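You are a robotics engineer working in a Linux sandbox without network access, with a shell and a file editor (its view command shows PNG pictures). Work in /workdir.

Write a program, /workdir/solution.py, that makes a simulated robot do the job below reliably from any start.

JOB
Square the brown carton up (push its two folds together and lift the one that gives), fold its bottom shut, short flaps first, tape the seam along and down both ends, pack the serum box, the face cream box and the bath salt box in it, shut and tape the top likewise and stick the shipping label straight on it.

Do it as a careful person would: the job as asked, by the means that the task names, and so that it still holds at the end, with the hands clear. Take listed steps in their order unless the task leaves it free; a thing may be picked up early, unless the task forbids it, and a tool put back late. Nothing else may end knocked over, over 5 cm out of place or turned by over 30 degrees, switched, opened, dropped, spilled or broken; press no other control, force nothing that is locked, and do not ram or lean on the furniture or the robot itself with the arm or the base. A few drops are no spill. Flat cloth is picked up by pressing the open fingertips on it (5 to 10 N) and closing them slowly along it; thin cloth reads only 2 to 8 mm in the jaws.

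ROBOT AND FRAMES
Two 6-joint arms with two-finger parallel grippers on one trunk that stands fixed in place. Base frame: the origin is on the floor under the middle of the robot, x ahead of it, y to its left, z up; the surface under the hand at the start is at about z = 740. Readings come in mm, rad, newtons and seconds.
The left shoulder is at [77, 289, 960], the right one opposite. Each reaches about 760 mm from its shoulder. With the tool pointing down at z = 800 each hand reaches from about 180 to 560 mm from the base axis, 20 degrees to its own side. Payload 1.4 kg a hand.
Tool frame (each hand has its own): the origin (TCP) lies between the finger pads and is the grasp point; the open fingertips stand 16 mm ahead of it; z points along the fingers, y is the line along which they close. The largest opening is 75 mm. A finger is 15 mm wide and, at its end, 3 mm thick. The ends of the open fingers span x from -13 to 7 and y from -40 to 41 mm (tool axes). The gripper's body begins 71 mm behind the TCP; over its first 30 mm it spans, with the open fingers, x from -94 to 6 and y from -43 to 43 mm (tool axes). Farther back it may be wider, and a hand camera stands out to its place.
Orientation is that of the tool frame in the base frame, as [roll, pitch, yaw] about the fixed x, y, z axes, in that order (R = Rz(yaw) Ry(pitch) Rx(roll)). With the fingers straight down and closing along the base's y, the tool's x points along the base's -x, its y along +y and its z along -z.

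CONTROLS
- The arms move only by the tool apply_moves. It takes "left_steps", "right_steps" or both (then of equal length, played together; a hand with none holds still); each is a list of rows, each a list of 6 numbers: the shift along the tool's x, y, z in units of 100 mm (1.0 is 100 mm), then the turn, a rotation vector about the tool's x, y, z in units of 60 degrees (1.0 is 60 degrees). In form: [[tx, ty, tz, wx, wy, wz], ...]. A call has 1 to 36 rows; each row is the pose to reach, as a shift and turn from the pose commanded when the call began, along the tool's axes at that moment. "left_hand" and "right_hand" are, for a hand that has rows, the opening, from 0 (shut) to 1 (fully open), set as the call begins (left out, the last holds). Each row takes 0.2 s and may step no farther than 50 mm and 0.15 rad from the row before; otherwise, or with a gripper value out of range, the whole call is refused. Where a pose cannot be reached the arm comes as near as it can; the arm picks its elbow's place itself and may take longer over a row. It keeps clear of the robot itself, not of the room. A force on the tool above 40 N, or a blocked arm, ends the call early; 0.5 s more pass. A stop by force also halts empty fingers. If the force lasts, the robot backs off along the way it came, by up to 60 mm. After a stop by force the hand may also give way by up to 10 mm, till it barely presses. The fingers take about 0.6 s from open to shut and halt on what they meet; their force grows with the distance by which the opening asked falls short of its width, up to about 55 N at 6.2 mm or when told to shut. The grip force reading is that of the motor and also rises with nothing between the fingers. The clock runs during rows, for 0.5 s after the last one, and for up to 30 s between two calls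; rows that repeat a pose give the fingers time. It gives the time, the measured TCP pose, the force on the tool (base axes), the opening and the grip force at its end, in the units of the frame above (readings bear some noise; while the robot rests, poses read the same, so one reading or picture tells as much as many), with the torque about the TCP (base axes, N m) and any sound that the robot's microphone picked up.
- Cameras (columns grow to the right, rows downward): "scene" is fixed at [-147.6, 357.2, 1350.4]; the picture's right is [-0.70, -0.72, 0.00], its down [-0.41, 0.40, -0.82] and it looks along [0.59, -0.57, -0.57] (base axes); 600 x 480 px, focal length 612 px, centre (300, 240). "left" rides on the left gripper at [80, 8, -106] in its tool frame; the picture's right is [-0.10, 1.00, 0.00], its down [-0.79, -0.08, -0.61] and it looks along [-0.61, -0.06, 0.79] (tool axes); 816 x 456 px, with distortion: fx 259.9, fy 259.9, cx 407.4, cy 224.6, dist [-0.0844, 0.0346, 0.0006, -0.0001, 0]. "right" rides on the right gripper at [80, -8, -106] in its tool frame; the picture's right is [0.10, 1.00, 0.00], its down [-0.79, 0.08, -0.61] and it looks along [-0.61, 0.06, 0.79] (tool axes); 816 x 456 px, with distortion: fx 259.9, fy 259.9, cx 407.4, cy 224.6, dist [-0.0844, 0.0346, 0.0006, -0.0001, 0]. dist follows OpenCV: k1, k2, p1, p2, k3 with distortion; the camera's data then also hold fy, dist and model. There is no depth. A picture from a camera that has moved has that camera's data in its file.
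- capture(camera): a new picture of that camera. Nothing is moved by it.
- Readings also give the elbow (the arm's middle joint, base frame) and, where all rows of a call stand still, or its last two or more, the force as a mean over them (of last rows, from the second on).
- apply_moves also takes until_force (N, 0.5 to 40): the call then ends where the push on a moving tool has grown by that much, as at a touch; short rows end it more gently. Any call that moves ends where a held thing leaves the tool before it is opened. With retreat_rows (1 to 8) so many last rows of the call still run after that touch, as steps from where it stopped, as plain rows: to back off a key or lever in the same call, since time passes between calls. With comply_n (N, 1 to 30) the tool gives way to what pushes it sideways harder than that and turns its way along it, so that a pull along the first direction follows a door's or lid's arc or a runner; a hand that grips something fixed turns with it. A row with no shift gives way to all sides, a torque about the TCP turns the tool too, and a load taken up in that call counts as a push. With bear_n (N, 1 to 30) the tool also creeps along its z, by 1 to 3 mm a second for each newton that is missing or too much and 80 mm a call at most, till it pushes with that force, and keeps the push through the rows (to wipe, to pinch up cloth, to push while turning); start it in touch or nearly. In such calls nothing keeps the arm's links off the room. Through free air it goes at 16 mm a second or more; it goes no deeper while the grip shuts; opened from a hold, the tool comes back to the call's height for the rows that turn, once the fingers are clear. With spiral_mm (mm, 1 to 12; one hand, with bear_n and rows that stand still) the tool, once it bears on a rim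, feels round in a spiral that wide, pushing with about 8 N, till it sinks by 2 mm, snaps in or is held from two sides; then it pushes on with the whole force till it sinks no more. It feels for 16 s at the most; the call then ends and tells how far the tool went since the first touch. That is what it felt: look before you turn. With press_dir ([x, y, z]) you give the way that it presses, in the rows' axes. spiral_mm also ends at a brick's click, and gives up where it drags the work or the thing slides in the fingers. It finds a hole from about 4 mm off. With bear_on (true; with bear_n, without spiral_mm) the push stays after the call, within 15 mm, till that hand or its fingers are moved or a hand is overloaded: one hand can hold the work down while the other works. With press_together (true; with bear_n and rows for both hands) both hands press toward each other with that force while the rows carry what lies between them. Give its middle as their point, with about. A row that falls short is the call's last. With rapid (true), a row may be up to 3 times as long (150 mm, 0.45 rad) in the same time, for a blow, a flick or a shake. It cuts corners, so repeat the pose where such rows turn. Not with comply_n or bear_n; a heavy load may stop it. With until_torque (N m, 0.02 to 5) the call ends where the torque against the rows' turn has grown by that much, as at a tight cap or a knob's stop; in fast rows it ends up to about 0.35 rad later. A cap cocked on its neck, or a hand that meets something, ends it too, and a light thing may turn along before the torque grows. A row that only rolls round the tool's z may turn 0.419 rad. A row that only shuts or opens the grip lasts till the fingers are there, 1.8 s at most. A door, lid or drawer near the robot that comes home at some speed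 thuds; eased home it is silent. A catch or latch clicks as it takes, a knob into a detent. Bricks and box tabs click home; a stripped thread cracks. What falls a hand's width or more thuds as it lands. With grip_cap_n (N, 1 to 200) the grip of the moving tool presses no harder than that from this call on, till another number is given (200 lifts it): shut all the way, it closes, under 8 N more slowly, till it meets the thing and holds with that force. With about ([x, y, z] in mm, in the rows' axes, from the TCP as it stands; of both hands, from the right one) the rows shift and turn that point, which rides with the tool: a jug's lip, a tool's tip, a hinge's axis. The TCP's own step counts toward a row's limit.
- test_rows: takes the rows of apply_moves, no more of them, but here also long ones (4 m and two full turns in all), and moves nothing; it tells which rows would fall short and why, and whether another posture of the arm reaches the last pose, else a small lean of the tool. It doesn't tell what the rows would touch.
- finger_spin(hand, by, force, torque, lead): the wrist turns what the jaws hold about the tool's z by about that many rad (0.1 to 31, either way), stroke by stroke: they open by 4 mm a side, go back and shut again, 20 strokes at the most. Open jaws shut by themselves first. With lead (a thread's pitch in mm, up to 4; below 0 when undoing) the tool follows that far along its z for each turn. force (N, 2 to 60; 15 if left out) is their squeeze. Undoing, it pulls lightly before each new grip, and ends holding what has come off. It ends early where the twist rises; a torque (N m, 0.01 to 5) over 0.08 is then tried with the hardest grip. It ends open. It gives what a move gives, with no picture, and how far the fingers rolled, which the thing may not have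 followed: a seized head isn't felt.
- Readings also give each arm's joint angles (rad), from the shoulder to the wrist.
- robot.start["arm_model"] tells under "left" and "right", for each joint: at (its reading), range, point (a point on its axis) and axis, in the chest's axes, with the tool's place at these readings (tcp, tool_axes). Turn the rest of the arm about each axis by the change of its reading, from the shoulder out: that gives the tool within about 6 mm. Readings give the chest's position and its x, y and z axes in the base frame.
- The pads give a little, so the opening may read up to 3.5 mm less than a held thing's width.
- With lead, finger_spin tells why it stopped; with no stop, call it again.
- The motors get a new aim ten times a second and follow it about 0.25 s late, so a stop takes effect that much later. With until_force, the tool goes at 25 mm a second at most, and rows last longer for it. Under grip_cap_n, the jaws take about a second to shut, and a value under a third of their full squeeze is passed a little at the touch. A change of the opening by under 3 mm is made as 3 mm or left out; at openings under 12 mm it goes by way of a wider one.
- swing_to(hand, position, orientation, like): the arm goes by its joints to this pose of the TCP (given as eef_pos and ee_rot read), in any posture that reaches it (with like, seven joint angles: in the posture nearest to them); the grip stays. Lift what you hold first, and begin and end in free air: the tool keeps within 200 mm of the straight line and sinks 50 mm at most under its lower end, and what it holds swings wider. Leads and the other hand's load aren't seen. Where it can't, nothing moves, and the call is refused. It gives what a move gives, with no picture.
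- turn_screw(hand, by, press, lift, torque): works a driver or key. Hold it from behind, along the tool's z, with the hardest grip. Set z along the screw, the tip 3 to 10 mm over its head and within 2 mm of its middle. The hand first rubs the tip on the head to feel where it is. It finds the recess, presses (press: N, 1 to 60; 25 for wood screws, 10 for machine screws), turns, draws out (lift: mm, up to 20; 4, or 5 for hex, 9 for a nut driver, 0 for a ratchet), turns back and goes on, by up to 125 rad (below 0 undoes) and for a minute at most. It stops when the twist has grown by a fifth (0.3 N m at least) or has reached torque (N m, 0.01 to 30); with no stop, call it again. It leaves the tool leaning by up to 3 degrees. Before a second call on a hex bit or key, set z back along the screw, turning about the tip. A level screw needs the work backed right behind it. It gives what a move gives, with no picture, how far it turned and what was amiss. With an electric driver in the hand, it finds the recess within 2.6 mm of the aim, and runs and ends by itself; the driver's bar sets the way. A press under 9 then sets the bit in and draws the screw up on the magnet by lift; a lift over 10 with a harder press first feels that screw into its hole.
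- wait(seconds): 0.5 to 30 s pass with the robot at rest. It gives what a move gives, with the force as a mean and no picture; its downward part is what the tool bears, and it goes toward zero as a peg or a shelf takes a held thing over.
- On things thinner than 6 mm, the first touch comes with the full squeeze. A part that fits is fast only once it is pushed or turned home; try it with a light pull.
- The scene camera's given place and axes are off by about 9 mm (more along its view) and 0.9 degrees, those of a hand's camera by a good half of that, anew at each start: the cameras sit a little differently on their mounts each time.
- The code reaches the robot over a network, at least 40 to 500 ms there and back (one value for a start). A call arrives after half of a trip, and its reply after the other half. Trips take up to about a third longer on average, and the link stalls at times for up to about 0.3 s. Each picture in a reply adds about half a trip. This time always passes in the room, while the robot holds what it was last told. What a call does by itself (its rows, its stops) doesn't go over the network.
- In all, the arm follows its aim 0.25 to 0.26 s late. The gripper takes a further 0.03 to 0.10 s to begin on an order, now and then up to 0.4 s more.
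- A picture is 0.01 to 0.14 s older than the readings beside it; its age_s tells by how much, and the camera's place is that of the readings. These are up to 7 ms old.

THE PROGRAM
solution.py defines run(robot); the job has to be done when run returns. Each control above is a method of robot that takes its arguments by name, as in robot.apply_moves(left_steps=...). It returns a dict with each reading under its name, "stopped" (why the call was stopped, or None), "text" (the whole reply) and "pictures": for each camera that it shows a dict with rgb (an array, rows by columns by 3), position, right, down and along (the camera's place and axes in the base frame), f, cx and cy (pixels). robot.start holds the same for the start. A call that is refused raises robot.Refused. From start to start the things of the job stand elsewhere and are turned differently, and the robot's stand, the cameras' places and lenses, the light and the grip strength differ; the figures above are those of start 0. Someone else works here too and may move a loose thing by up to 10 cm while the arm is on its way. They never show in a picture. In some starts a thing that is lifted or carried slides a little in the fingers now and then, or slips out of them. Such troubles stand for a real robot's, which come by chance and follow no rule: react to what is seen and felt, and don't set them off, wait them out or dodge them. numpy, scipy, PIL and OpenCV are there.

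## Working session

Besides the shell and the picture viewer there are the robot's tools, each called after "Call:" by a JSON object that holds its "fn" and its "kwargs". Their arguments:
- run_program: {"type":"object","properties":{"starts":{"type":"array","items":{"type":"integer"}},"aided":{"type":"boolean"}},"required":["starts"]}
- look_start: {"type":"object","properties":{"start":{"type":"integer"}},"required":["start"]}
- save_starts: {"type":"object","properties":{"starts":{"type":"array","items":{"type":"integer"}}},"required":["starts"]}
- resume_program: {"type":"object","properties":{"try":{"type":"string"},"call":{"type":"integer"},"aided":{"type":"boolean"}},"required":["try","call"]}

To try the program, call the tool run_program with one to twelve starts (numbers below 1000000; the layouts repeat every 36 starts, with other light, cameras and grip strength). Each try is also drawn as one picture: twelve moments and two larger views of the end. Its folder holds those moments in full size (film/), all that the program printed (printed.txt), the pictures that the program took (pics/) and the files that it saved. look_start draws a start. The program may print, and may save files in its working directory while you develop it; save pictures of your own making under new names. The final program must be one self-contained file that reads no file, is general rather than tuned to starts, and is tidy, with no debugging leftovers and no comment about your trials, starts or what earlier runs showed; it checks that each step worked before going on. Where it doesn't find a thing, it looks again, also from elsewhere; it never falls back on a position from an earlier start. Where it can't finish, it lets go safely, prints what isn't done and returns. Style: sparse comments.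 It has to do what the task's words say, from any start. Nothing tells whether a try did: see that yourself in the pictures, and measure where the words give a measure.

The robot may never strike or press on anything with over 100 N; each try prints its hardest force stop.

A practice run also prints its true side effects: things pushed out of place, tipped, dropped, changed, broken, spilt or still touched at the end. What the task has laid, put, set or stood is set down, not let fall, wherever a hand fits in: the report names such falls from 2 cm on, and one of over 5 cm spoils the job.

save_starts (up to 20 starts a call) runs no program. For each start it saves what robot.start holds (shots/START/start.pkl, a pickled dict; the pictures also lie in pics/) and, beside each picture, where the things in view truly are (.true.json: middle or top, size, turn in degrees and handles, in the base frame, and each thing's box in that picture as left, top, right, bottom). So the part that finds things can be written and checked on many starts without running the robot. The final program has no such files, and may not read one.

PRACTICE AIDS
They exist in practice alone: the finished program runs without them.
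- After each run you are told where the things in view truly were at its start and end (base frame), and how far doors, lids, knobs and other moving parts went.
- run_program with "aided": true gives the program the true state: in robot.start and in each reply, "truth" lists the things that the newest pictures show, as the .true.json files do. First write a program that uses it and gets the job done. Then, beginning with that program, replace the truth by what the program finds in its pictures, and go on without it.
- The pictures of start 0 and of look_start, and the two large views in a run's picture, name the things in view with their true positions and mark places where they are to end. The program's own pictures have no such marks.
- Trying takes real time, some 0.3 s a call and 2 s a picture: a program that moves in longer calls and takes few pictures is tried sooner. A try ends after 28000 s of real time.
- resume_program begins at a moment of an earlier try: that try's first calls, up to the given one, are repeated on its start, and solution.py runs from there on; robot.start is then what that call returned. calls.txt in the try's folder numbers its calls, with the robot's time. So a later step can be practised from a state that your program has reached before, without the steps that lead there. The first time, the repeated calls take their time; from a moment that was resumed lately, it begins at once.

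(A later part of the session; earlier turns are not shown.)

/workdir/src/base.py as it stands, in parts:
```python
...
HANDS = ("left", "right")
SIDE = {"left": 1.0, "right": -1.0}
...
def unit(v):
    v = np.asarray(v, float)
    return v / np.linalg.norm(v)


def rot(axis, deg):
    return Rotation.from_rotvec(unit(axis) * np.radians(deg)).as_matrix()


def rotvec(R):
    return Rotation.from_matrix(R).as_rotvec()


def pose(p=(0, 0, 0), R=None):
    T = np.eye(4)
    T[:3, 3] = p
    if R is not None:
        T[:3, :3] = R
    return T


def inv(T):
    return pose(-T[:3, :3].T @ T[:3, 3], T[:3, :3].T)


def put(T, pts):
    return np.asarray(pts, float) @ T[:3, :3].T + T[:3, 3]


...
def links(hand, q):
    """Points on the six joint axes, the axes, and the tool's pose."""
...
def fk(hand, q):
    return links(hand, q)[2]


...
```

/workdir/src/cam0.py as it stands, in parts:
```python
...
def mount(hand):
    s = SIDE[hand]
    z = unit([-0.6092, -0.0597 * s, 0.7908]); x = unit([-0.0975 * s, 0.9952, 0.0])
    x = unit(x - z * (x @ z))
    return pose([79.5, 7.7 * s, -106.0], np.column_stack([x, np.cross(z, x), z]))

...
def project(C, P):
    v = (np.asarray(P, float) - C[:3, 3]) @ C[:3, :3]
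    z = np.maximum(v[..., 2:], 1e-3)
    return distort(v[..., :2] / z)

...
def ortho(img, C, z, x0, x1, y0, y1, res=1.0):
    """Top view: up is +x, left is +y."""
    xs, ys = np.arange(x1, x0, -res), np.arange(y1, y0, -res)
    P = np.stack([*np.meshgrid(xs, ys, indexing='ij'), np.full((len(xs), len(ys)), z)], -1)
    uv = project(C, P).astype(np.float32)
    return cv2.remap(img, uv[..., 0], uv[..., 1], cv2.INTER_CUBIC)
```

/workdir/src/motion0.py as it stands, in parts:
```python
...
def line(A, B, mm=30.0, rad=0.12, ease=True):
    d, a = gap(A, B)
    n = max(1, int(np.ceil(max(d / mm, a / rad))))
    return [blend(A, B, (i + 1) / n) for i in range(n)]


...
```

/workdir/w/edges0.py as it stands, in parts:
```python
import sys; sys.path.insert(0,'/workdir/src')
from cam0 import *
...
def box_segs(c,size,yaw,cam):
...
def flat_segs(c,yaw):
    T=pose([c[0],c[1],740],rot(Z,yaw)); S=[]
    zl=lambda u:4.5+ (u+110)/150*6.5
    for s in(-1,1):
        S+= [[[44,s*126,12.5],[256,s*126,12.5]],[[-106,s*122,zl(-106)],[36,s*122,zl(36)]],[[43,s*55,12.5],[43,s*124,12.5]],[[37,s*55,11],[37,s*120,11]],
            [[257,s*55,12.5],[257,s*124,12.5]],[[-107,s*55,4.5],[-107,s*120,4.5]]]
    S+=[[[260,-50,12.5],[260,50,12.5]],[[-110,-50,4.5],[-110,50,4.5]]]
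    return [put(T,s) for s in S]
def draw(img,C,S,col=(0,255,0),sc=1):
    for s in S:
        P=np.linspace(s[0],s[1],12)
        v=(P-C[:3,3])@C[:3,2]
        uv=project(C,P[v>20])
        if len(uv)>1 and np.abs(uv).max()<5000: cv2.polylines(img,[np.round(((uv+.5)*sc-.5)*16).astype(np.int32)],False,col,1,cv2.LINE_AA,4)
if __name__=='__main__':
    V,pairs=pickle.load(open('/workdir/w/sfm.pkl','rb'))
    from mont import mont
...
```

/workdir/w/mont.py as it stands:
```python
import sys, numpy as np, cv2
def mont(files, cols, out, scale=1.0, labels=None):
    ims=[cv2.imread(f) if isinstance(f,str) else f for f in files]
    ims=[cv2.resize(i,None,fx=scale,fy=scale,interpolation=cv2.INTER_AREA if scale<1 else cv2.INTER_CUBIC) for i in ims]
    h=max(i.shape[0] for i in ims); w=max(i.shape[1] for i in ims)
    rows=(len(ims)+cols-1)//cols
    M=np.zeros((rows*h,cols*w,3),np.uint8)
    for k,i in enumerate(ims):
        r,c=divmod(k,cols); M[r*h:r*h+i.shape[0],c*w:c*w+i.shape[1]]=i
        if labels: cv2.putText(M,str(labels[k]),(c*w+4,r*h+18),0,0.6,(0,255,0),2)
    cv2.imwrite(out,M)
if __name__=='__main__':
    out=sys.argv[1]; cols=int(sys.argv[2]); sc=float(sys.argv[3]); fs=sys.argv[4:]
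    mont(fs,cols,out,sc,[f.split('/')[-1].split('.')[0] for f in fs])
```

View /workdir/w/a.png

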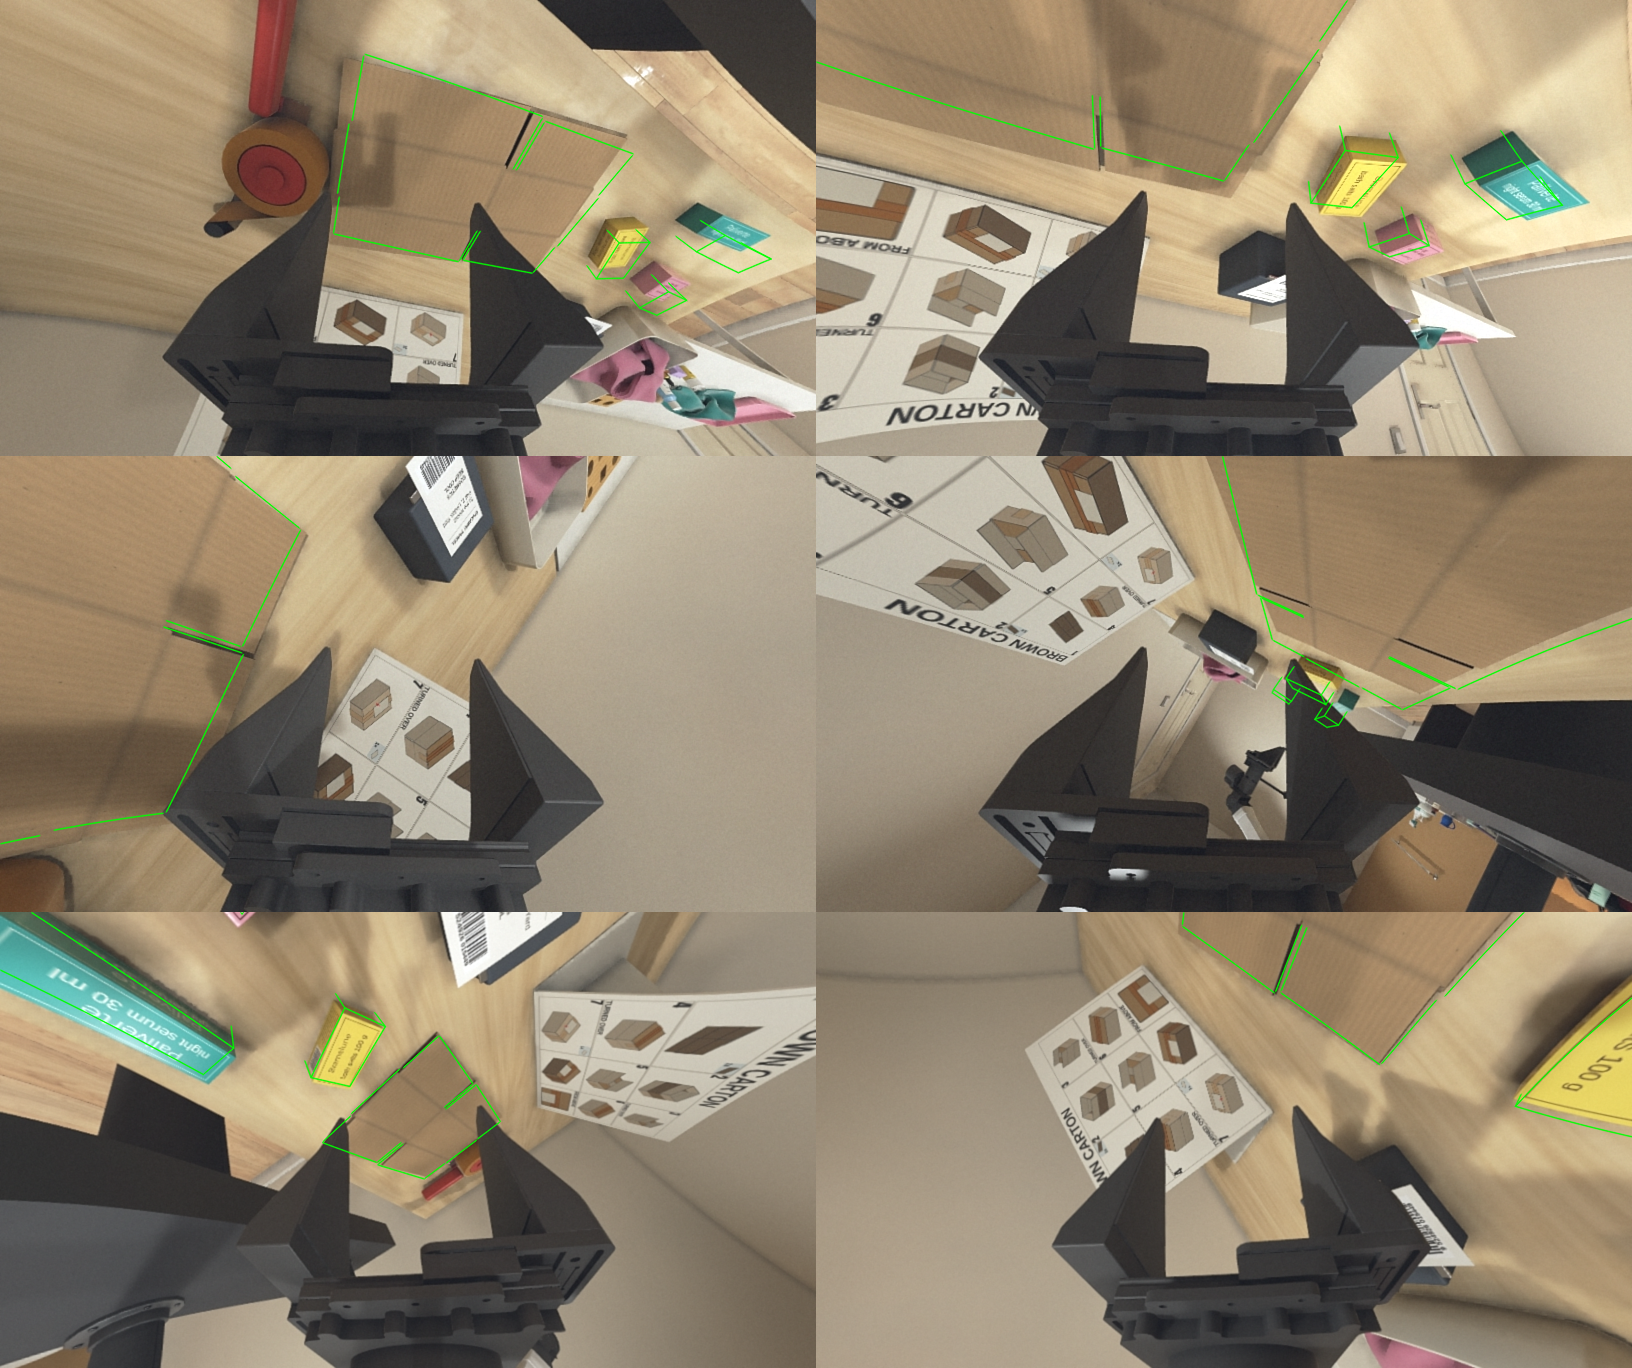

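```bash
cd /workdir; cat > w/ba.py <<'E'
import sys; sys.path.insert(0,'/workdir/src')
from cam0 import *
import pickle, scipy.sparse as sp
from scipy.sparse.csgraph import connected_components
from scipy.sparse.linalg import spsolve
V,pairs=pickle.load(open('/workdir/w/sfm.pkl','rb'))
off=np.cumsum([0]+[len(v['uv']) for v in V])
# drop pairs at odds with the prior
I=[];J=[]
for i,j,ia,ib in pairs:
    a,b=V[i],V[j]
    da=np.c_[a['n2'][ia],np.ones(len(ia))]@a['C'][:3,:3].T; db=np.c_[b['n2'][ib],np.ones(len(ia))]@b['C'][:3,:3].T
    da/=np.linalg.norm(da,axis=1,keepdims=True); db/=np.linalg.norm(db,axis=1,keepdims=True)
    t=b['C'][:3,3]-a['C'][:3,3]; n=np.cross(da,db); e=np.abs(n@t)/np.linalg.norm(t)
    k=e<0.15
    I+=list(off[i]+ia[k]);J+=list(off[j]+ib[k])
nc,lab=connected_components(sp.coo_matrix((np.ones(len(I)),(I,J)),shape=(off[-1],)*2),directed=False)
cam=np.repeat(np.arange(len(V)),np.diff(off)); N=np.vstack([v['n2'] for v in V])
cnt=np.bincount(lab); keep=np.where(cnt[lab]>=3)[0]
_,pid=np.unique(lab[keep],return_inverse=True); cid=cam[keep]; obs=N[keep]
Cs=np.array([v['C'] for v in V]); C0=Cs.copy()
def tri():
    d=np.einsum('nij,nj->ni',Cs[cid,:3,:3],np.c_[obs,np.ones(len(obs))]); d/=np.linalg.norm(d,axis=1,keepdims=True)
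    A=np.eye(3)-d[:,:,None]*d[:,None,:]; b=np.einsum('nij,nj->ni',A,Cs[cid,:3,3])
    AA=np.zeros((pid.max()+1,3,3));bb=np.zeros((pid.max()+1,3)); np.add.at(AA,pid,A);np.add.at(bb,pid,b)
    return np.linalg.solve(AA+1e-4*np.eye(3),(bb+1e-4*np.array([600,-100,760]))[...,None])[...,0]
P=tri()
def skew(v):
    S=np.zeros(v.shape[:-1]+(3,3));S[...,0,1]=-v[...,2];S[...,0,2]=v[...,1];S[...,1,2]=-v[...,0];return S-np.swapaxes(S,-1,-2)
for it,c in enumerate([20,20,10,10,5,5,3,3,2,2,1,1,1,1,.7,.7,.7,.7,.7,.7]):
    R=Cs[cid,:3,:3]; w=P[pid]-Cs[cid,:3,3]; v=np.einsum('nji,nj->ni',R,w); bad=v[:,2]<30; v[bad,2]=30
    r=(v[:,:2]/v[:,2:]-obs)*260; e=np.linalg.norm(r,axis=1); W=np.sqrt(1/(1+(e/c)**2)**2*(~bad))
    D=np.zeros((len(v),2,3));D[:,0,0]=D[:,1,1]=260/v[:,2];D[:,:,2]=-260*v[:,:2]/v[:,2:]**2
    JP=D@np.swapaxes(R,1,2); JC=np.concatenate([-JP,JP@skew(w)],2)
    n=len(v); rows=np.arange(2*n).reshape(n,2,1)
    Jm=sp.coo_matrix(((JC*W[:,None,None]).ravel(),(np.broadcast_to(rows,JC.shape).ravel(),np.broadcast_to(cid[:,None,None]*6+np.arange(6),JC.shape).ravel())),shape=(2*n,6*len(V)))
    Jp=sp.coo_matrix(((JP*W[:,None,None]).ravel(),(np.broadcast_to(rows,JP.shape).ravel(),np.broadcast_to(pid[:,None,None]*3+np.arange(3),JP.shape).ravel())),shape=(2*n,3*len(P)))
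    Jf=sp.hstack([Jm,Jp]).tocsr(); lam=np.r_[np.tile([1/20**2]*3+[1/.1**2]*3,len(V)),np.full(3*len(P),1e-4)]
    pr=np.r_[np.array([np.r_[a[:3,3]-b[:3,3],rotvec(a[:3,:3]@b[:3,:3].T)] for a,b in zip(Cs,C0)]).ravel(),np.zeros(3*len(P))]
    H=(Jf.T@Jf+sp.diags(lam)).tocsc()
    dx=spsolve(H,-(Jf.T@(r*W[:,None]).ravel()+lam*pr))
    for k in range(len(V)):
        Cs[k,:3,3]+=dx[6*k:6*k+3]; Cs[k,:3,:3]=Rotation.from_rotvec(dx[6*k+3:6*k+6]).as_matrix()@Cs[k,:3,:3]
    P+=dx[6*len(V):].reshape(-1,3)
print('med',np.median(e),(e<1.5).mean(),len(e))
ninl=np.bincount(cid[e<1.5],minlength=len(V)); print(ninl)
pickle.dump((Cs,ninl,P,pid,cid,obs,e),open('/workdir/w/ba.pkl','wb'))
E
time python3 w/ba.py
cat > w/fiterr.py <<'E'
import sys; sys.path.insert(0,'/workdir/src')
from cam0 import *
import pickle
from scipy.optimize import least_squares
np.set_printoptions(precision=2,suppress=True,linewidth=170)
V,pairs=pickle.load(open('/workdir/w/sfm.pkl','rb'))
Cs,ninl=pickle.load(open('/workdir/w/ba.pkl','rb'))[:2]
def vec(x): return pose(x[:3],Rotation.from_rotvec(np.radians(x[3:6])).as_matrix())
idx=[i for i in range(len(V)) if ninl[i]>60]
def res(x,show=False):
    G=vec(x[:6]); out=[]
    for i in idx:
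        v=V[i];k=HANDS.index(v['h']);y=x[7+12*k:19+12*k]
        Cm=fk(v['h'],v['q']+np.radians(y[:6]))@mount(v['h'])@vec(y[6:])
        C=Cs[i].copy();C[:3,3]=[400,0,900]+(C[:3,3]-[400,0,900])*(1+x[6]); C=G@C
        out.append(np.r_[(C[:3,3]-Cm[:3,3]),np.degrees(rotvec(C[:3,:3]@Cm[:3,:3].T))*4])
    out=np.array(out)
    if show: return out/[1,1,1,4,4,4]
    return np.r_[out.ravel(),x[7:]*np.tile([.3]*6+[.2]*3+[2]*3,2)]
s=least_squares(res,np.zeros(31),loss='soft_l1',f_scale=3)
print(s.x[:7]);print(s.x[7:19]);print(s.x[19:])
r=res(s.x,True)
for i,a in zip(idx,r): print(i,V[i]['h'][0],ninl[i],a,V[i]['q'])
pickle.dump(s.x,open('/workdir/w/fit.pkl','wb'))
E
python3 w/fiterr.py
```

```text
med 0.45130453987540886 0.7178854814497105 9326
[100 148  81  66  85 162 168 187 176 196  80 110 168  50  26  42  18  34
  72 206 121 198  87  44   0  76   0   0 186 117 265 169  42 223 243 223
 123  97  73 183 266 186 224 187 297 231 127 326 157  49]
[-26.44  25.96   2.76   0.97   1.41  -1.85   0.  ]
[ 1.18  0.36  0.69 -0.9  -0.21 -2.48 -2.55 -1.96 -5.   -0.29  0.35  0.41]
[-1.8   0.54  0.87  2.22 -1.27  2.46  2.02 -1.75  7.57 -0.28  0.11  0.09]
0 r 100 [ 1.34  1.04  1.07  0.01 -0.28  0.09] [-0.11  0.26  1.61  1.27  1.58 -0.57]
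1 r 148 [-0.34 -0.6   0.76 -0.16  0.1  -0.25] [-0.1   0.51  1.16  1.35  1.46 -0.3 ]
2 r 81 [-0.06 -0.84  0.16 -0.13 -0.01 -0.2 ] [0.13 0.84 0.85 1.37 1.5  0.1 ]
3 r 66 [-0.9  -2.38 -1.78  0.1  -0.12 -0.14] [ 0.68  0.47  1.5   1.09  1.57 -0.24]
4 r 85 [-0.69  0.24  0.08 -0.17 -0.1   0.21] [0.63 0.32 1.54 1.16 1.45 0.45]
5 r 162 [-0.09 -0.45 -0.42 -0.    0.17 -0.08] [0.64 0.22 2.   0.51 1.64 0.05]
6 r 168 [-0.75  0.22  0.66 -0.07  0.06  0.17] [ 0.39 -0.13  2.12  0.64  1.56  0.27]
7 r 187 [ 0.15  0.23  0.69 -0.24 -0.02  0.09] [ 0.17 -0.19  2.21  0.71  1.38  0.28]
8 r 176 [-0.51  0.69 -0.33  0.19 -0.09  0.1 ] [-0.01 -0.39  2.35  0.61  1.5   0.08]
9 r 196 [ 1.39  0.28  1.66 -0.24 -0.04  0.17] [-0.11 -0.03  2.26  0.73  1.16  0.81]
10 r 80 [-1.03 -1.65  0.24 -0.02  0.09 -0.1 ] [0.2  0.47 1.49 0.66 1.03 1.02]
11 r 110 [-0.24  0.67  0.68 -0.28  0.12  0.05] [-0.23  0.25  1.86  0.81  0.78 -0.91]
12 r 168 [ 0.43  0.18  0.27 -0.16  0.11 -0.07] [-0.41  0.32  1.98  0.61  0.64 -1.97]
18 r 72 [ 0.99  0.59  0.9  -0.06 -0.16  0.13] [ 0.37 -0.2   2.36  0.7   1.54 -1.09]
19 r 206 [-1.2  -1.6  -0.55  0.04  0.05 -0.05] [ 0.56  0.24  1.72  0.6   1.91 -0.8 ]
20 r 121 [-0.09 -1.21 -0.94  0.13  0.04 -0.15] [ 0.58  0.64  1.43  0.82  2.08 -0.6 ]
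21 r 198 [ 0.2   0.92  0.38 -0.    0.01  0.09] [-0.5  -0.65  2.71  0.18  0.92 -1.35]
22 r 87 [ 0.87 -2.36 -3.12  0.31 -0.65 -0.01] [-0.35  0.87  0.81  1.46  1.57 -0.01]
25 r 76 [ 0.68  2.32 -0.51 -0.    0.33  0.13] [-0.41  1.02  0.87  1.07  1.   -1.22]
28 l 186 [ 0.53  1.66  0.44  0.14 -0.05  0.03] [ 0.51  0.12  1.72  0.89  1.18 -0.12]
29 l 117 [-0.41  0.62  0.41  0.15 -0.04 -0.03] [ 0.48 -0.17  2.2   0.65  1.12 -0.39]
30 l 265 [ 0.08  1.65  0.62  0.07 -0.13  0.18] [ 0.5  -0.06  2.11  0.6   1.33 -1.32]
31 l 169 [ 0.05  0.26  0.1   0.19 -0.18 -0.06] [ 0.31  0.07  2.17  0.51  1.18 -1.46]
33 l 223 [ 0.4   0.63 -0.77 -0.11  0.06 -0.05] [ 0.63  0.52  1.44  0.89  1.53 -1.11]
34 l 243 [ 0.19  0.78 -0.16  0.03  0.16  0.09] [ 0.87  0.67  1.25  0.72  1.89 -1.21]
35 l 223 [-0.87 -0.86  0.12  0.17  0.02 -0.2 ] [ 0.68  0.82  0.94  1.05  1.53 -0.78]
36 l 123 [ 0.28 -0.58 -0.2   0.13 -0.05 -0.22] [ 0.44  0.86  0.84  1.25  1.16 -0.61]
37 l 97 [-0.19  0.24 -0.02  0.26  0.    0.21] [0.76 0.86 1.01 0.92 1.18 0.06]
38 l 73 [ 0.85  0.18 -0.33 -0.12 -0.1   0.25] [0.87 0.86 0.9  1.33 1.55 1.02]
39 l 183 [-0.5  -0.34  0.08  0.17  0.12 -0.15] [0.75 0.29 1.78 0.33 1.2  0.81]
40 l 266 [-0.84 -0.07 -0.83  0.14  0.01  0.03] [0.45 0.4  1.79 0.15 1.16 1.36]
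41 l 186 [ 0.7  -0.4   0.13  0.02 -0.12  0.04] [ 0.31  0.17  2.45 -0.21  0.95  1.08]
42 l 224 [ 0.31  0.63 -0.02 -0.04 -0.03 -0.03] [0.97 0.21 2.08 0.18 1.8  1.75]
43 l 187 [ 0.09  0.19  0.34 -0.21  0.07  0.16] [1.14 0.36 1.71 0.94 2.46 0.41]
44 l 297 [-1.32 -0.19 -0.56 -0.03  0.08 -0.12] [ 1.11  0.3   1.57  1.06  1.92 -0.46]
45 l 231 [ 0.09  0.58  0.13 -0.07  0.14  0.06] [ 1.18 -0.06  2.12  0.59  2.26 -0.58]
46 l 127 [-0.03 -0.29  0.17 -0.15  0.03 -0.18] [ 1.07 -0.1   2.29  0.43  1.89 -1.35]
47 l 326 [-0.48 -1.29 -0.39 -0.11 -0.01 -0.32] [ 1.04 -0.03  2.57 -0.53  2.08 -1.52]
48 l 157 [ 0.97 -0.27 -0.07 -0.23 -0.02 -0.38] [ 0.84 -0.11  2.73 -0.65  2.19 -0.54]
real	0m42.446s
user	0m41.334s
sys	0m1.255s
```

```bash
cd /workdir; cat > w/cal19.py <<'E'
import sys; sys.path.insert(0,'/workdir/src'); sys.path.insert(0,'/workdir/w')
from cam0 import *
import pickle
def vec(x): return pose(x[:3],Rotation.from_rotvec(np.radians(x[3:6])).as_matrix())
_x=pickle.load(open('/workdir/w/fit.pkl','rb'))
OFF={h:np.radians(_x[7+12*k:13+12*k]) for k,h in enumerate(HANDS)}
MNT={h:mount(h)@vec(_x[13+12*k:19+12*k]) for k,h in enumerate(HANDS)}
def camq(h,q): return fk(h,q+OFF[h])@MNT[h]
if __name__=='__main__':
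    from edges0 import *
    from mont import mont
    V,pairs=pickle.load(open('/workdir/w/sfm.pkl','rb'))
    ims=[]
    for v in [V[i] for i in(0,5,30,22)]:
        im=v['img'][...,::-1].copy(); C=camq(v['h'],v['q'])
        S=flat_segs([385,-148],-75)+box_segs([257,189,759],[110,38,38],96,C[:3,3])+box_segs([382,232,760.5],[56,56,41],-85,C[:3,3])+box_segs([360,64,756],[85,50,32],33,C[:3,3])
        draw(im,C,S); ims.append(im)
    mont(ims,2,'/workdir/w/a.png')
    G=pose([435,-466,0],rot(Z,4)); ims=[]
    for i,z in((22,795),(0,795),(26,793),(27,793),(26,742),(22,742)):
        v=V[i];C=inv(G)@camq(v['h'],v['q'])
        o=ortho(v['img'][...,::-1],C,z,-170,170,-80,80,0.5)
        o=(255*(o/255.)**0.7).astype(np.uint8)
        for x in range(-160,171,20): cv2.line(o,(0,(170-x)*2),(8,(170-x)*2),(255,0,0)); cv2.putText(o,str(x),(10,(170-x)*2+4),0,0.35,(255,0,0))
        for y in range(-60,61,20): cv2.line(o,((80-y)*2,0),((80-y)*2,8),(255,0,0)); cv2.putText(o,str(y),((80-y)*2-8,20),0,0.35,(255,0,0))
        o[20::40,40::40]=(0,255,0)
        ims.append(o)
    mont(ims,6,'/workdir/w/b.png')
E
python3 w/cal19.py
```

```text
(no output)
```

View /workdir/w/a.png

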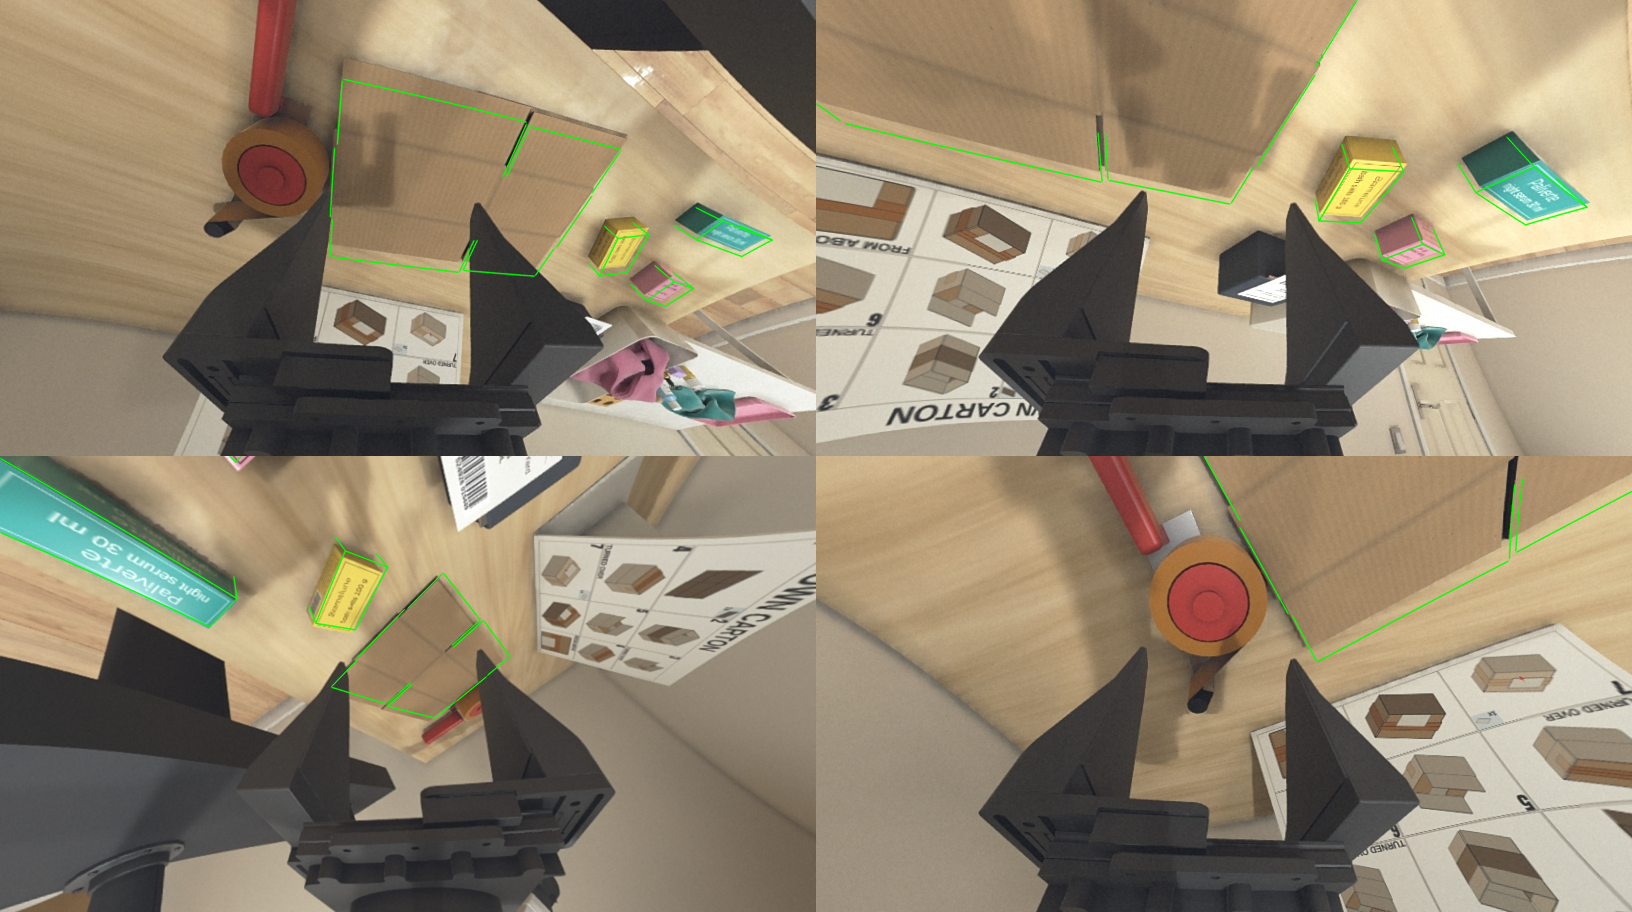

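View /workdir/w/b.png

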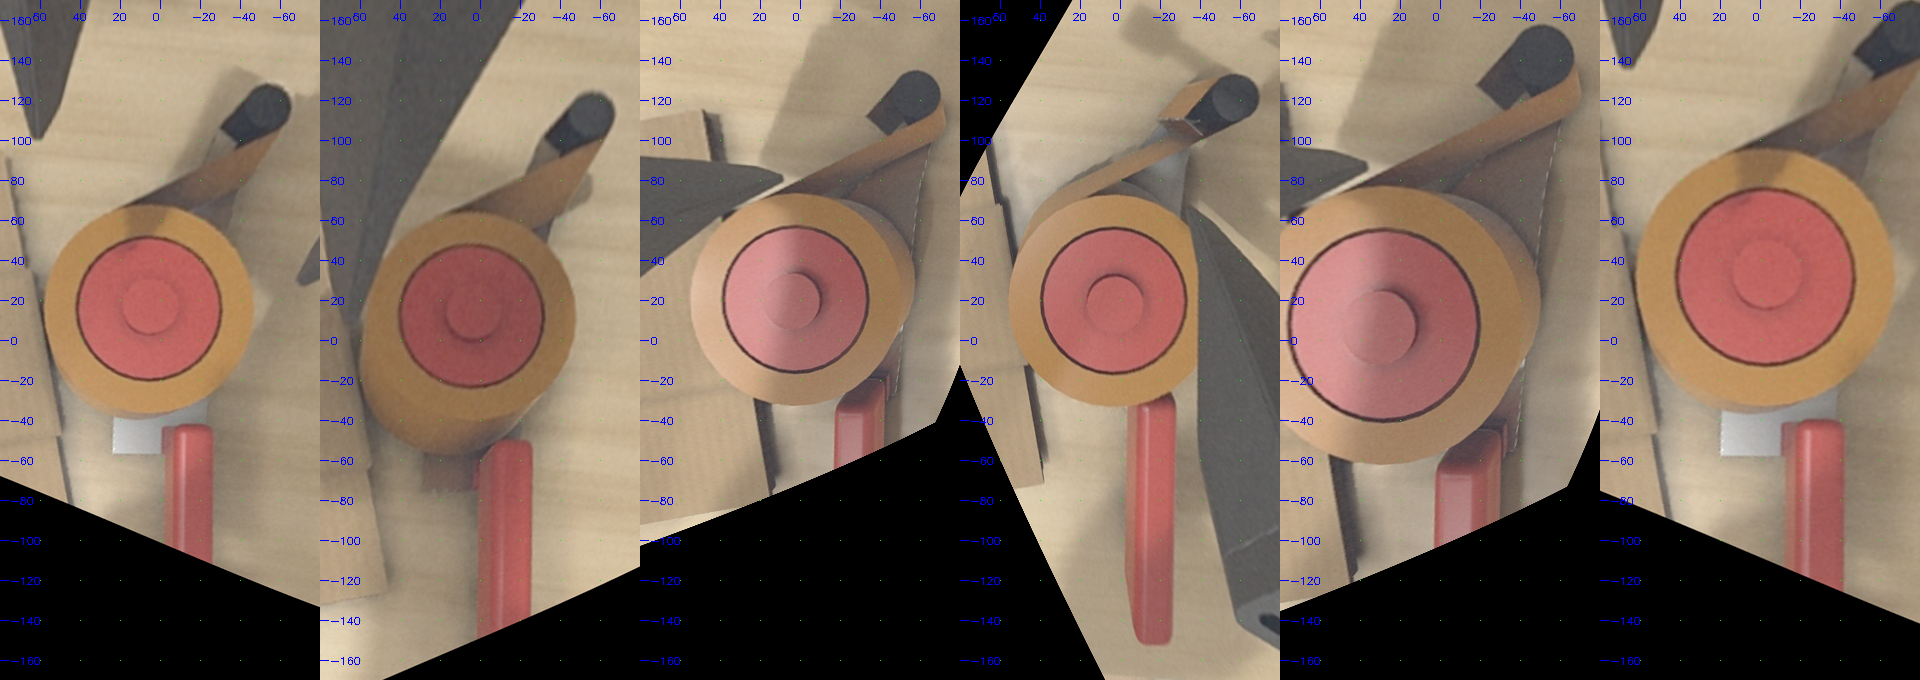

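```bash
cd /workdir; cat > w/edgefit0.py <<'E'
import sys; sys.path.insert(0,'/workdir/src'); sys.path.insert(0,'/workdir/w')
from cal19 import *
from edges0 import *
from scipy.optimize import least_squares
np.set_printoptions(precision=2,suppress=True,linewidth=170)
V,pairs=pickle.load(open('/workdir/w/sfm.pkl','rb'))
Cs,ninl=pickle.load(open('/workdir/w/ba.pkl','rb'))[:2]
idx=[i for i in range(len(V)) if ninl[i]>60]
masks={h:cv2.imread(f'/workdir/w/mask_{h}.png',0)>0 for h in HANDS}
def match(img,mask,C,P,D,search):
    uv=project(C,P);t=project(C,P+D)-uv;t/=np.linalg.norm(t,axis=1,keepdims=True)+1e-9;n=np.c_[-t[:,1],t[:,0]]
    ok=(uv[:,0]>8)&(uv[:,0]<808)&(uv[:,1]>8)&(uv[:,1]<448)&((P-C[:3,3])@C[:3,2]>30)
    ok[ok]=~mask[uv[ok,1].astype(int),uv[ok,0].astype(int)]
    if not ok.any(): return ok,uv,n,np.zeros(len(P))
    o=np.arange(-search-1,search+2.)
    pr=0
    for a in(-2,0,2):
        g=(uv[:,None]+o[None,:,None]*n[:,None]+a*t[:,None]).astype(np.float32)
        pr=pr+cv2.remap(img,g[...,0],g[...,1],cv2.INTER_LINEAR)/3
    m=np.linalg.norm(pr[:,2:]-pr[:,:-2],axis=2)
    k=np.clip(np.argmax(m*np.exp(-.5*(o[1:-1]/search/1.2)**2),1),1,m.shape[1]-2);r=np.arange(len(P))
    a,b,c=m[r,k-1],m[r,k],m[r,k+1]; s=o[1:-1][k]+np.clip(.5*(a-c)/np.minimum(a-2*b+c,-1e-6),-1,1)
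    return ok&(b>6),uv+s[:,None]*n,n,b
def model(x,cam):
    S=flat_segs([385+x[0],-148+x[1]],-75+x[2])+box_segs([257,189,759],[110,38,38],96,cam)+box_segs([382,232,760.5],[56,56,41],-85,cam)+box_segs([360,64,756],[85,50,32],33,cam)
    P=[];D=[]
    for a,b in S:
        n=max(2,int(np.linalg.norm(b-a)/8)); P+=list(a+(b-a)*((np.arange(n)+.5)/n)[:,None]); D+=[unit(b-a)]*n
    return np.array(P),np.array(D)
def camx(x,i):
    C=Cs[i].copy();C[:3,3]=[400,0,900]+(C[:3,3]-[400,0,900])*(1+x[6]); return vec(x[:6])@C
x=np.r_[pickle.load(open('/workdir/w/fit.pkl','rb'))[:7]]; x[0]+=14
imgs={i:cv2.GaussianBlur(V[i]['img'].astype(np.float32),(0,0),.7) for i in idx}
for search in(14,10,7,5,3,3):
    M=[]
    for i in idx:
        C=camx(x,i);P,D=model([0,0,0],C[:3,3]);ok,uv,n,b=match(imgs[i],masks[V[i]['h']],C,P,D,search)
        M.append((i,P[ok],uv[ok],n[ok]))
    f=lambda x:np.concatenate([((project(camx(x,i),P)-uv)*n).sum(1) for i,P,uv,n in M])
    s=least_squares(f,x,loss='cauchy',f_scale=search/4,x_scale=[1,1,1,.1,.1,.1,.003]);x=s.x
    print(x,x[6],np.median(np.abs(s.fun)),len(s.fun))
pickle.dump({i:camx(x,i) for i in idx},open('/workdir/w/truecams.pkl','wb'))
from mont import mont
ims=[]
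for i in(0,5,30,22):
    v=V[i];im=v['img'][...,::-1].copy(); C=camx(x,i)
    S=flat_segs([385,-148],-75)+box_segs([257,189,759],[110,38,38],96,C[:3,3])+box_segs([382,232,760.5],[56,56,41],-85,C[:3,3])+box_segs([360,64,756],[85,50,32],33,C[:3,3])
    draw(im,C,S); ims.append(im)
mont(ims,2,'/workdir/w/a.png')
E
python3 w/edgefit0.py
cat > w/fiterr2.py <<'E'
import sys; sys.path.insert(0,'/workdir/src')
from cam0 import *
import pickle
from scipy.optimize import least_squares
np.set_printoptions(precision=2,suppress=True,linewidth=170)
V,pairs=pickle.load(open('/workdir/w/sfm.pkl','rb'))
TC=pickle.load(open('/workdir/w/truecams.pkl','rb'))
def vec(x): return pose(x[:3],Rotation.from_rotvec(np.radians(x[3:6])).as_matrix())
def torque(h,q):
    P,A,T=links(h,q)
    ms=[(1,1.3,(P[1]+P[2])/2),(2,1.0,(P[2]+P[3])/2),(3,.45,(P[3]+P[4])/2),(4,.4,P[4]),(5,.7,put(T,[-40,0,-95]))]
    return np.array([sum(m*9.81e-3*np.cross(c-P[j],-Z)@A[j] for k,m,c in ms if k>=j) for j in range(6)])
for mode in range(3):
  for h in HANDS:
    idx=[i for i in TC if V[i]['h']==h]; tq={i:torque(h,V[i]['q']) for i in idx}
    def res(y,show=False):
        out=[]
        for i in idx:
            v=V[i]
            Cm=fk(h,v['q']+np.radians(y[:6]+(mode>0)*y[12:18]*tq[i]+(mode>1)*y[18:24]*np.tanh(tq[i]/.05)))@mount(h)@vec(y[6:12]);C=TC[i]
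            out.append(np.r_[(C[:3,3]-Cm[:3,3]),np.degrees(rotvec(C[:3,:3]@Cm[:3,:3].T))*4])
        out=np.array(out)
        if show: return out/[1,1,1,4,4,4]
        return np.r_[out.ravel(),y*([.3]*6+[.2]*3+[2]*3+[1]*12)]
    s=least_squares(res,np.zeros(24),loss='soft_l1',f_scale=3)
    r=res(s.x,True)
    print(mode,h,s.x[:6],s.x[6:12],s.x[12:18],s.x[18:],'\n   rms',np.sqrt((r**2).mean(0)),r.mean(0))
    if mode==0: pickle.dump(s.x,open(f'/workdir/w/fit_{h}.pkl','wb'))
E
python3 w/fiterr2.py
```

```text
[-10.78  25.03   2.33   1.27   0.79  -0.66  -0.  ] -0.0026055566999353004 1.1160037088137433 6690
[-12.6   24.79   3.5    1.23   0.9   -0.58  -0.  ] -0.00026723944323278495 0.814781128584801 6842
[-13.2   24.53   3.81   1.18   0.95  -0.6    0.  ] 0.0005789367366769494 0.7419904895444028 6838
[-13.43  24.45   3.96   1.16   0.97  -0.61   0.  ] 0.0010645968518383435 0.6910934325621572 6836
[-13.66  24.39   4.12   1.14   0.99  -0.61   0.  ] 0.0016413026251773852 0.5923104239031562 6800
[-13.76  24.35   4.18   1.14   1.    -0.61   0.  ] 0.001724544712241551 0.5876240495051359 6796
0 left [ 0.35  0.27 -0.09 -0.24  0.27 -2.39] [-2.74 -1.39 -4.46 -0.28  0.37  0.43] [0. 0. 0. 0. 0. 0.] [0. 0. 0. 0. 0. 0.] 
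   rms [1.06 0.77 0.66 0.13 0.16 0.24] [-0.18 -0.3   0.14  0.07 -0.04  0.07]
0 right [-1.    1.5  -2.05  3.88 -1.47  2.05] [-0.5  -2.64 13.14 -0.37  0.06  0.11] [0. 0. 0. 0. 0. 0.] [0. 0. 0. 0. 0. 0.] 
   rms [3.72 3.71 3.39 0.22 0.27 0.16] [ 2.41 -1.45 -0.37  0.01 -0.03  0.08]
1 left [ 0.35  0.02 -0.59 -0.36  0.26 -2.39] [-2.73 -1.53 -4.21 -0.25  0.36  0.42] [-0.    0.02  0.1   0.28  0.45 -0.18] [0. 0. 0. 0. 0. 0.] 
   rms [1.03 0.76 0.55 0.13 0.14 0.24] [-0.16 -0.33  0.1   0.06 -0.05  0.07]
1 right [-1.01  2.23 -5.1   3.82 -1.41  2.04] [-0.09 -2.15 12.5  -0.41  0.08  0.11] [-0.   -0.07  0.58 -0.39 -0.76  0.06] [0. 0. 0. 0. 0. 0.] 
   rms [3.44 3.88 2.49 0.24 0.37 0.15] [ 2.12 -1.53 -0.06  0.   -0.02  0.07]
2 left [ 0.34  0.03 -0.51 -0.78  0.25 -2.39] [-2.72 -1.47 -4.25 -0.24  0.36  0.42] [-0.    0.02  0.1   0.23 -0.11 -0.01] [-0.    0.   -0.05  0.42  0.13 -0.15] 
   rms [1.02 0.74 0.55 0.13 0.14 0.23] [-0.17 -0.34  0.09  0.06 -0.05  0.08]
2 right [-1.02  2.1  -5.46  3.65 -1.37  2.02] [-0.06 -2.22 12.62 -0.46  0.09  0.12] [ 0.   -0.07  0.72 -0.88 -0.05  0.01] [-0.    0.19 -0.44  0.49 -0.21  0.22] 
   rms [3.37 3.81 2.43 0.26 0.33 0.14] [ 2.09 -1.45 -0.05  0.02 -0.01  0.06]
```

View /workdir/w/a.png

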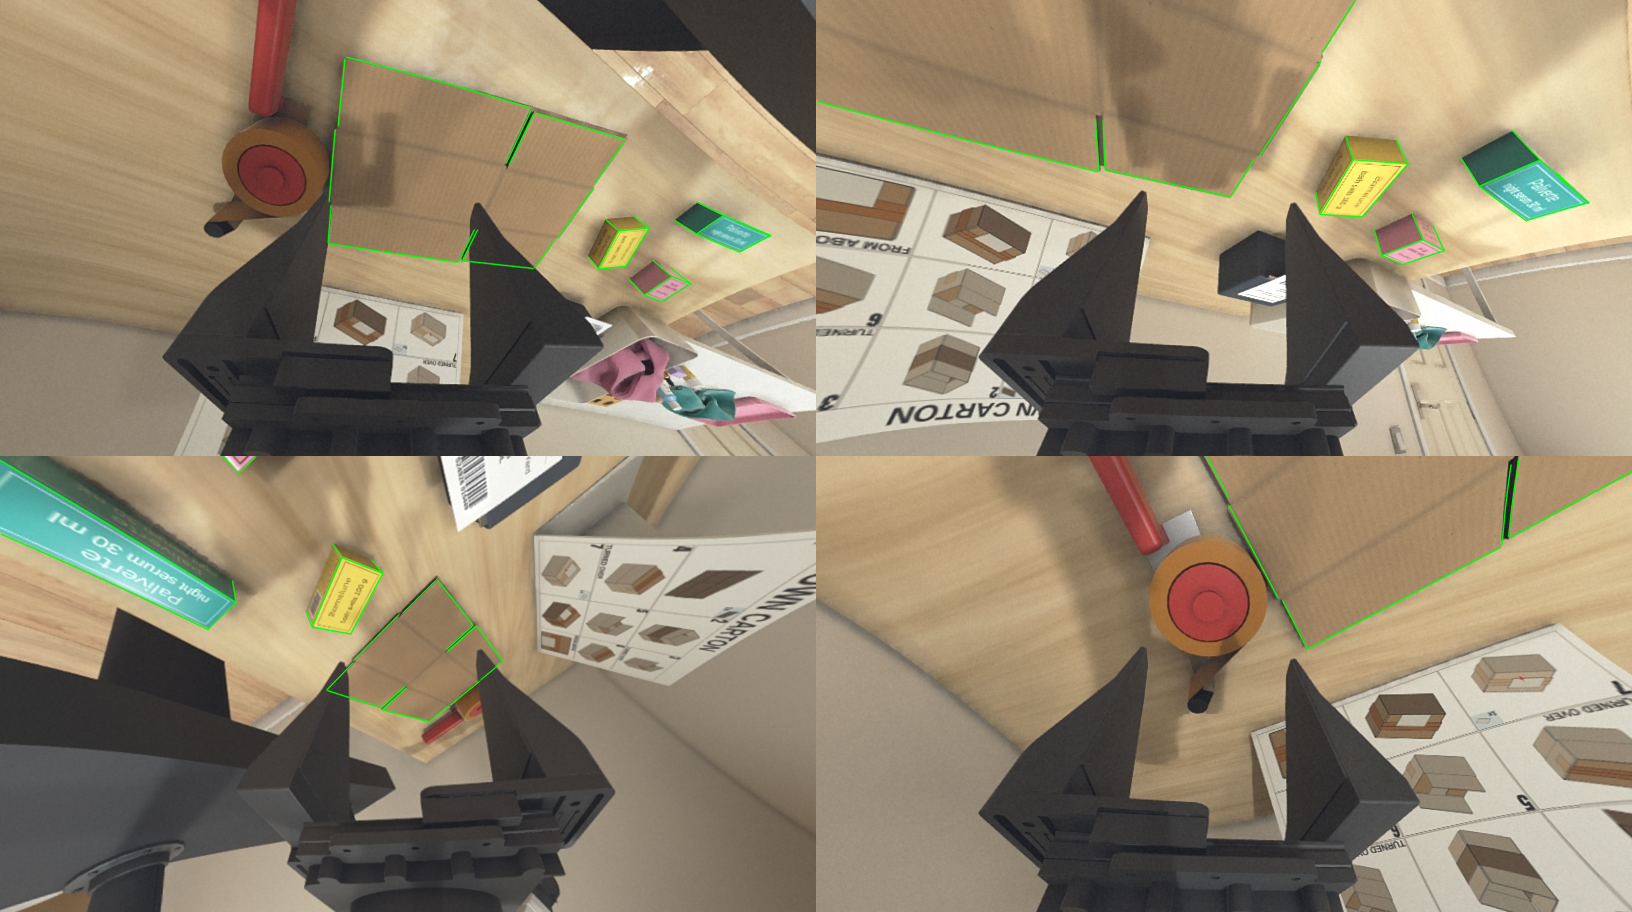

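```bash
cd /workdir; cat > w/fiterr3.py <<'E'
exec(open('/workdir/w/fiterr2.py').read().split('for mode in')[0])
for mode in range(4):
  for h in HANDS:
    idx=[i for i in TC if V[i]['h']==h]; tq={i:torque(h,V[i]['q']) for i in idx}
    B=pose([60,300*SIDE[h],890])
    def res(y,show=False):
        out=[]
        for i in idx:
            v=V[i]
            Cm=B@vec(y[24:30]*[1,1,1,mode!=1,mode!=1,0])@inv(B)@fk(h,v['q']+np.radians(y[:6]+(mode>1)*y[12:18]*tq[i]+(mode>2)*y[18:24]*np.tanh(tq[i]/.05)))@mount(h)@vec(y[6:12]);C=TC[i]
            out.append(np.r_[(C[:3,3]-Cm[:3,3]),np.degrees(rotvec(C[:3,:3]@Cm[:3,:3].T))*4])
        out=np.array(out)
        if show: return out/[1,1,1,4,4,4]
        return np.r_[out.ravel(),y*([.3]*6+[.2]*3+[2]*3+[1]*12+[.05]*3+[.5]*3)]
    s=least_squares(res,np.zeros(30),loss='soft_l1',f_scale=3)
    r=res(s.x,True)
    print(mode,h,s.x[:6],s.x[6:12],s.x[12:18],s.x[18:24],s.x[24:],'\n   rms',np.sqrt((r**2).mean(0)))
    if mode==0: pickle.dump(s.x,open(f'/workdir/w/fit_{h}.pkl','wb'))
E
python3 w/fiterr3.py
```

```text
0 left [ 0.03  0.16  0.45 -0.74 -0.24 -2.38] [-2.47 -1.95 -4.6  -0.3   0.35  0.4 ] [-0.  0. -0. -0.  0. -0.] [ 0.  0.  0. -0.  0. -0.] [-0.09 -1.2   2.46  0.44 -0.27  0.  ] 
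   rms [0.57 0.71 0.36 0.1  0.07 0.16]
0 right [-0.49  0.64  1.07  1.96 -1.28  2.55] [ 2.29 -2.13  8.32 -0.28  0.12  0.1 ] [-0. -0. -0. -0. -0.  0.] [ 0.  0. -0.  0. -0.  0.] [13.01 -3.4   2.8   0.15 -0.48  0.  ] 
   rms [0.78 1.22 0.97 0.16 0.19 0.13]
1 left [ 0.05  0.27  0.39 -0.7   0.14 -2.6 ] [-2.73 -1.84 -4.39 -0.27  0.38  0.45] [-0.  0.  0. -0. -0.  0.] [-0.  0. -0.  0. -0. -0.] [-0.96 -2.03  2.36  0.    0.    0.  ] 
   rms [0.71 0.66 0.62 0.12 0.12 0.24]
1 right [-0.49  0.22  1.03  2.03 -1.38  2.55] [ 2.21 -2.11  8.18 -0.36  0.06  0.06] [-0.  0. -0.  0.  0. -0.] [-0.  0.  0.  0.  0. -0.] [12.48 -3.57  2.83  0.    0.    0.  ] 
   rms [0.78 1.28 1.07 0.2  0.21 0.14]
2 left [ 0.03  0.1  -0.07 -0.76 -0.23 -2.4 ] [-2.45 -1.93 -4.66 -0.26  0.33  0.39] [-0.    0.02  0.12  0.17  0.65  0.04] [0. 0. 0. 0. 0. 0.] [ 0.57 -1.99  1.75  0.2  -0.49  0.  ] 
   rms [0.53 0.63 0.37 0.07 0.05 0.16]
2 right [-0.48  0.14  0.46  2.24 -1.32  2.57] [ 2.38 -2.41  8.9  -0.24  0.11  0.09] [-0.    0.05  0.07  0.46  0.57  0.1 ] [-0.  0.  0.  0.  0. -0.] [13.52 -3.62  1.23  0.16 -0.61  0.  ] 
   rms [0.65 1.14 0.87 0.13 0.16 0.13]
3 left [ 0.01  0.19 -0.   -1.01 -0.23 -2.43] [-2.46 -1.99 -4.6  -0.24  0.32  0.39] [-0.    0.02  0.11  0.18 -0.09  0.01] [ 0.    0.02 -0.    0.24  0.2   0.07] [ 0.65 -2.33  1.76  0.07 -0.59  0.  ] 
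   rms [0.54 0.58 0.35 0.06 0.05 0.15]
3 right [-0.51  0.17  0.14  2.06 -1.32  2.53] [ 2.39 -2.54  8.85 -0.21  0.13  0.11] [0.   0.05 0.13 0.22 0.19 0.01] [-0.    0.02  0.01  0.33  0.11  0.22] [13.57 -3.32  1.25  0.18 -0.65  0.  ] 
   rms [0.59 1.11 0.84 0.13 0.12 0.13]
```

```bash
cd /workdir; cat > w/cal19.py <<'E'
import sys; sys.path.insert(0,'/workdir/src'); sys.path.insert(0,'/workdir/w')
from cam0 import *
import pickle
def vec(x): return pose(x[:3],Rotation.from_rotvec(np.radians(x[3:6])).as_matrix())
_x={h:pickle.load(open(f'/workdir/w/fit_{h}.pkl','rb')) for h in HANDS}
OFF={h:np.radians(_x[h][:6]) for h in HANDS}
MNT={h:mount(h)@vec(_x[h][6:12]) for h in HANDS}
BASE={h:pose([60,300*SIDE[h],890])@vec(_x[h][24:30]*[1,1,1,1,1,0])@inv(pose([60,300*SIDE[h],890])) for h in HANDS}
def toolq(h,q): return BASE[h]@fk(h,q+OFF[h])
def camq(h,q): return toolq(h,q)@MNT[h]
def grid(o,x0,x1,y0,y1,res,step=20):
    for x in range(int(np.ceil(x0/step))*step,x1,step):
        r=int((x1-x)/res); cv2.line(o,(0,r),(8,r),(255,0,0)); cv2.putText(o,str(x),(10,r+4),0,0.4,(255,0,0))
        for y in range(int(np.ceil(y0/step))*step,y1,step): cv2.circle(o,(int((y1-y)/res),r),1,(0,255,0),-1)
    for y in range(int(np.ceil(y0/step))*step,y1,step):
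        c=int((y1-y)/res); cv2.line(o,(c,0),(c,8),(255,0,0)); cv2.putText(o,str(y),(c-8,20),0,0.4,(255,0,0))
    return o
if __name__=='__main__':
    from mont import mont
    V,pairs=pickle.load(open('/workdir/w/sfm.pkl','rb'))
    G=pose([435,-466,0],rot(Z,4)); ims=[]
    for i,z in((22,794),(26,794),(27,794),(26,742)):
        v=V[i];C=inv(G)@camq(v['h'],v['q'])
        o=ortho(v['img'][...,::-1],C,z,-170,170,-80,80,0.35)
        ims.append(grid((255*(o/255.)**0.7).astype(np.uint8),-170,170,-80,80,.35))
    mont(ims,4,'/workdir/w/b.png')
E
python3 w/cal19.py
```

```text
(no output)
```

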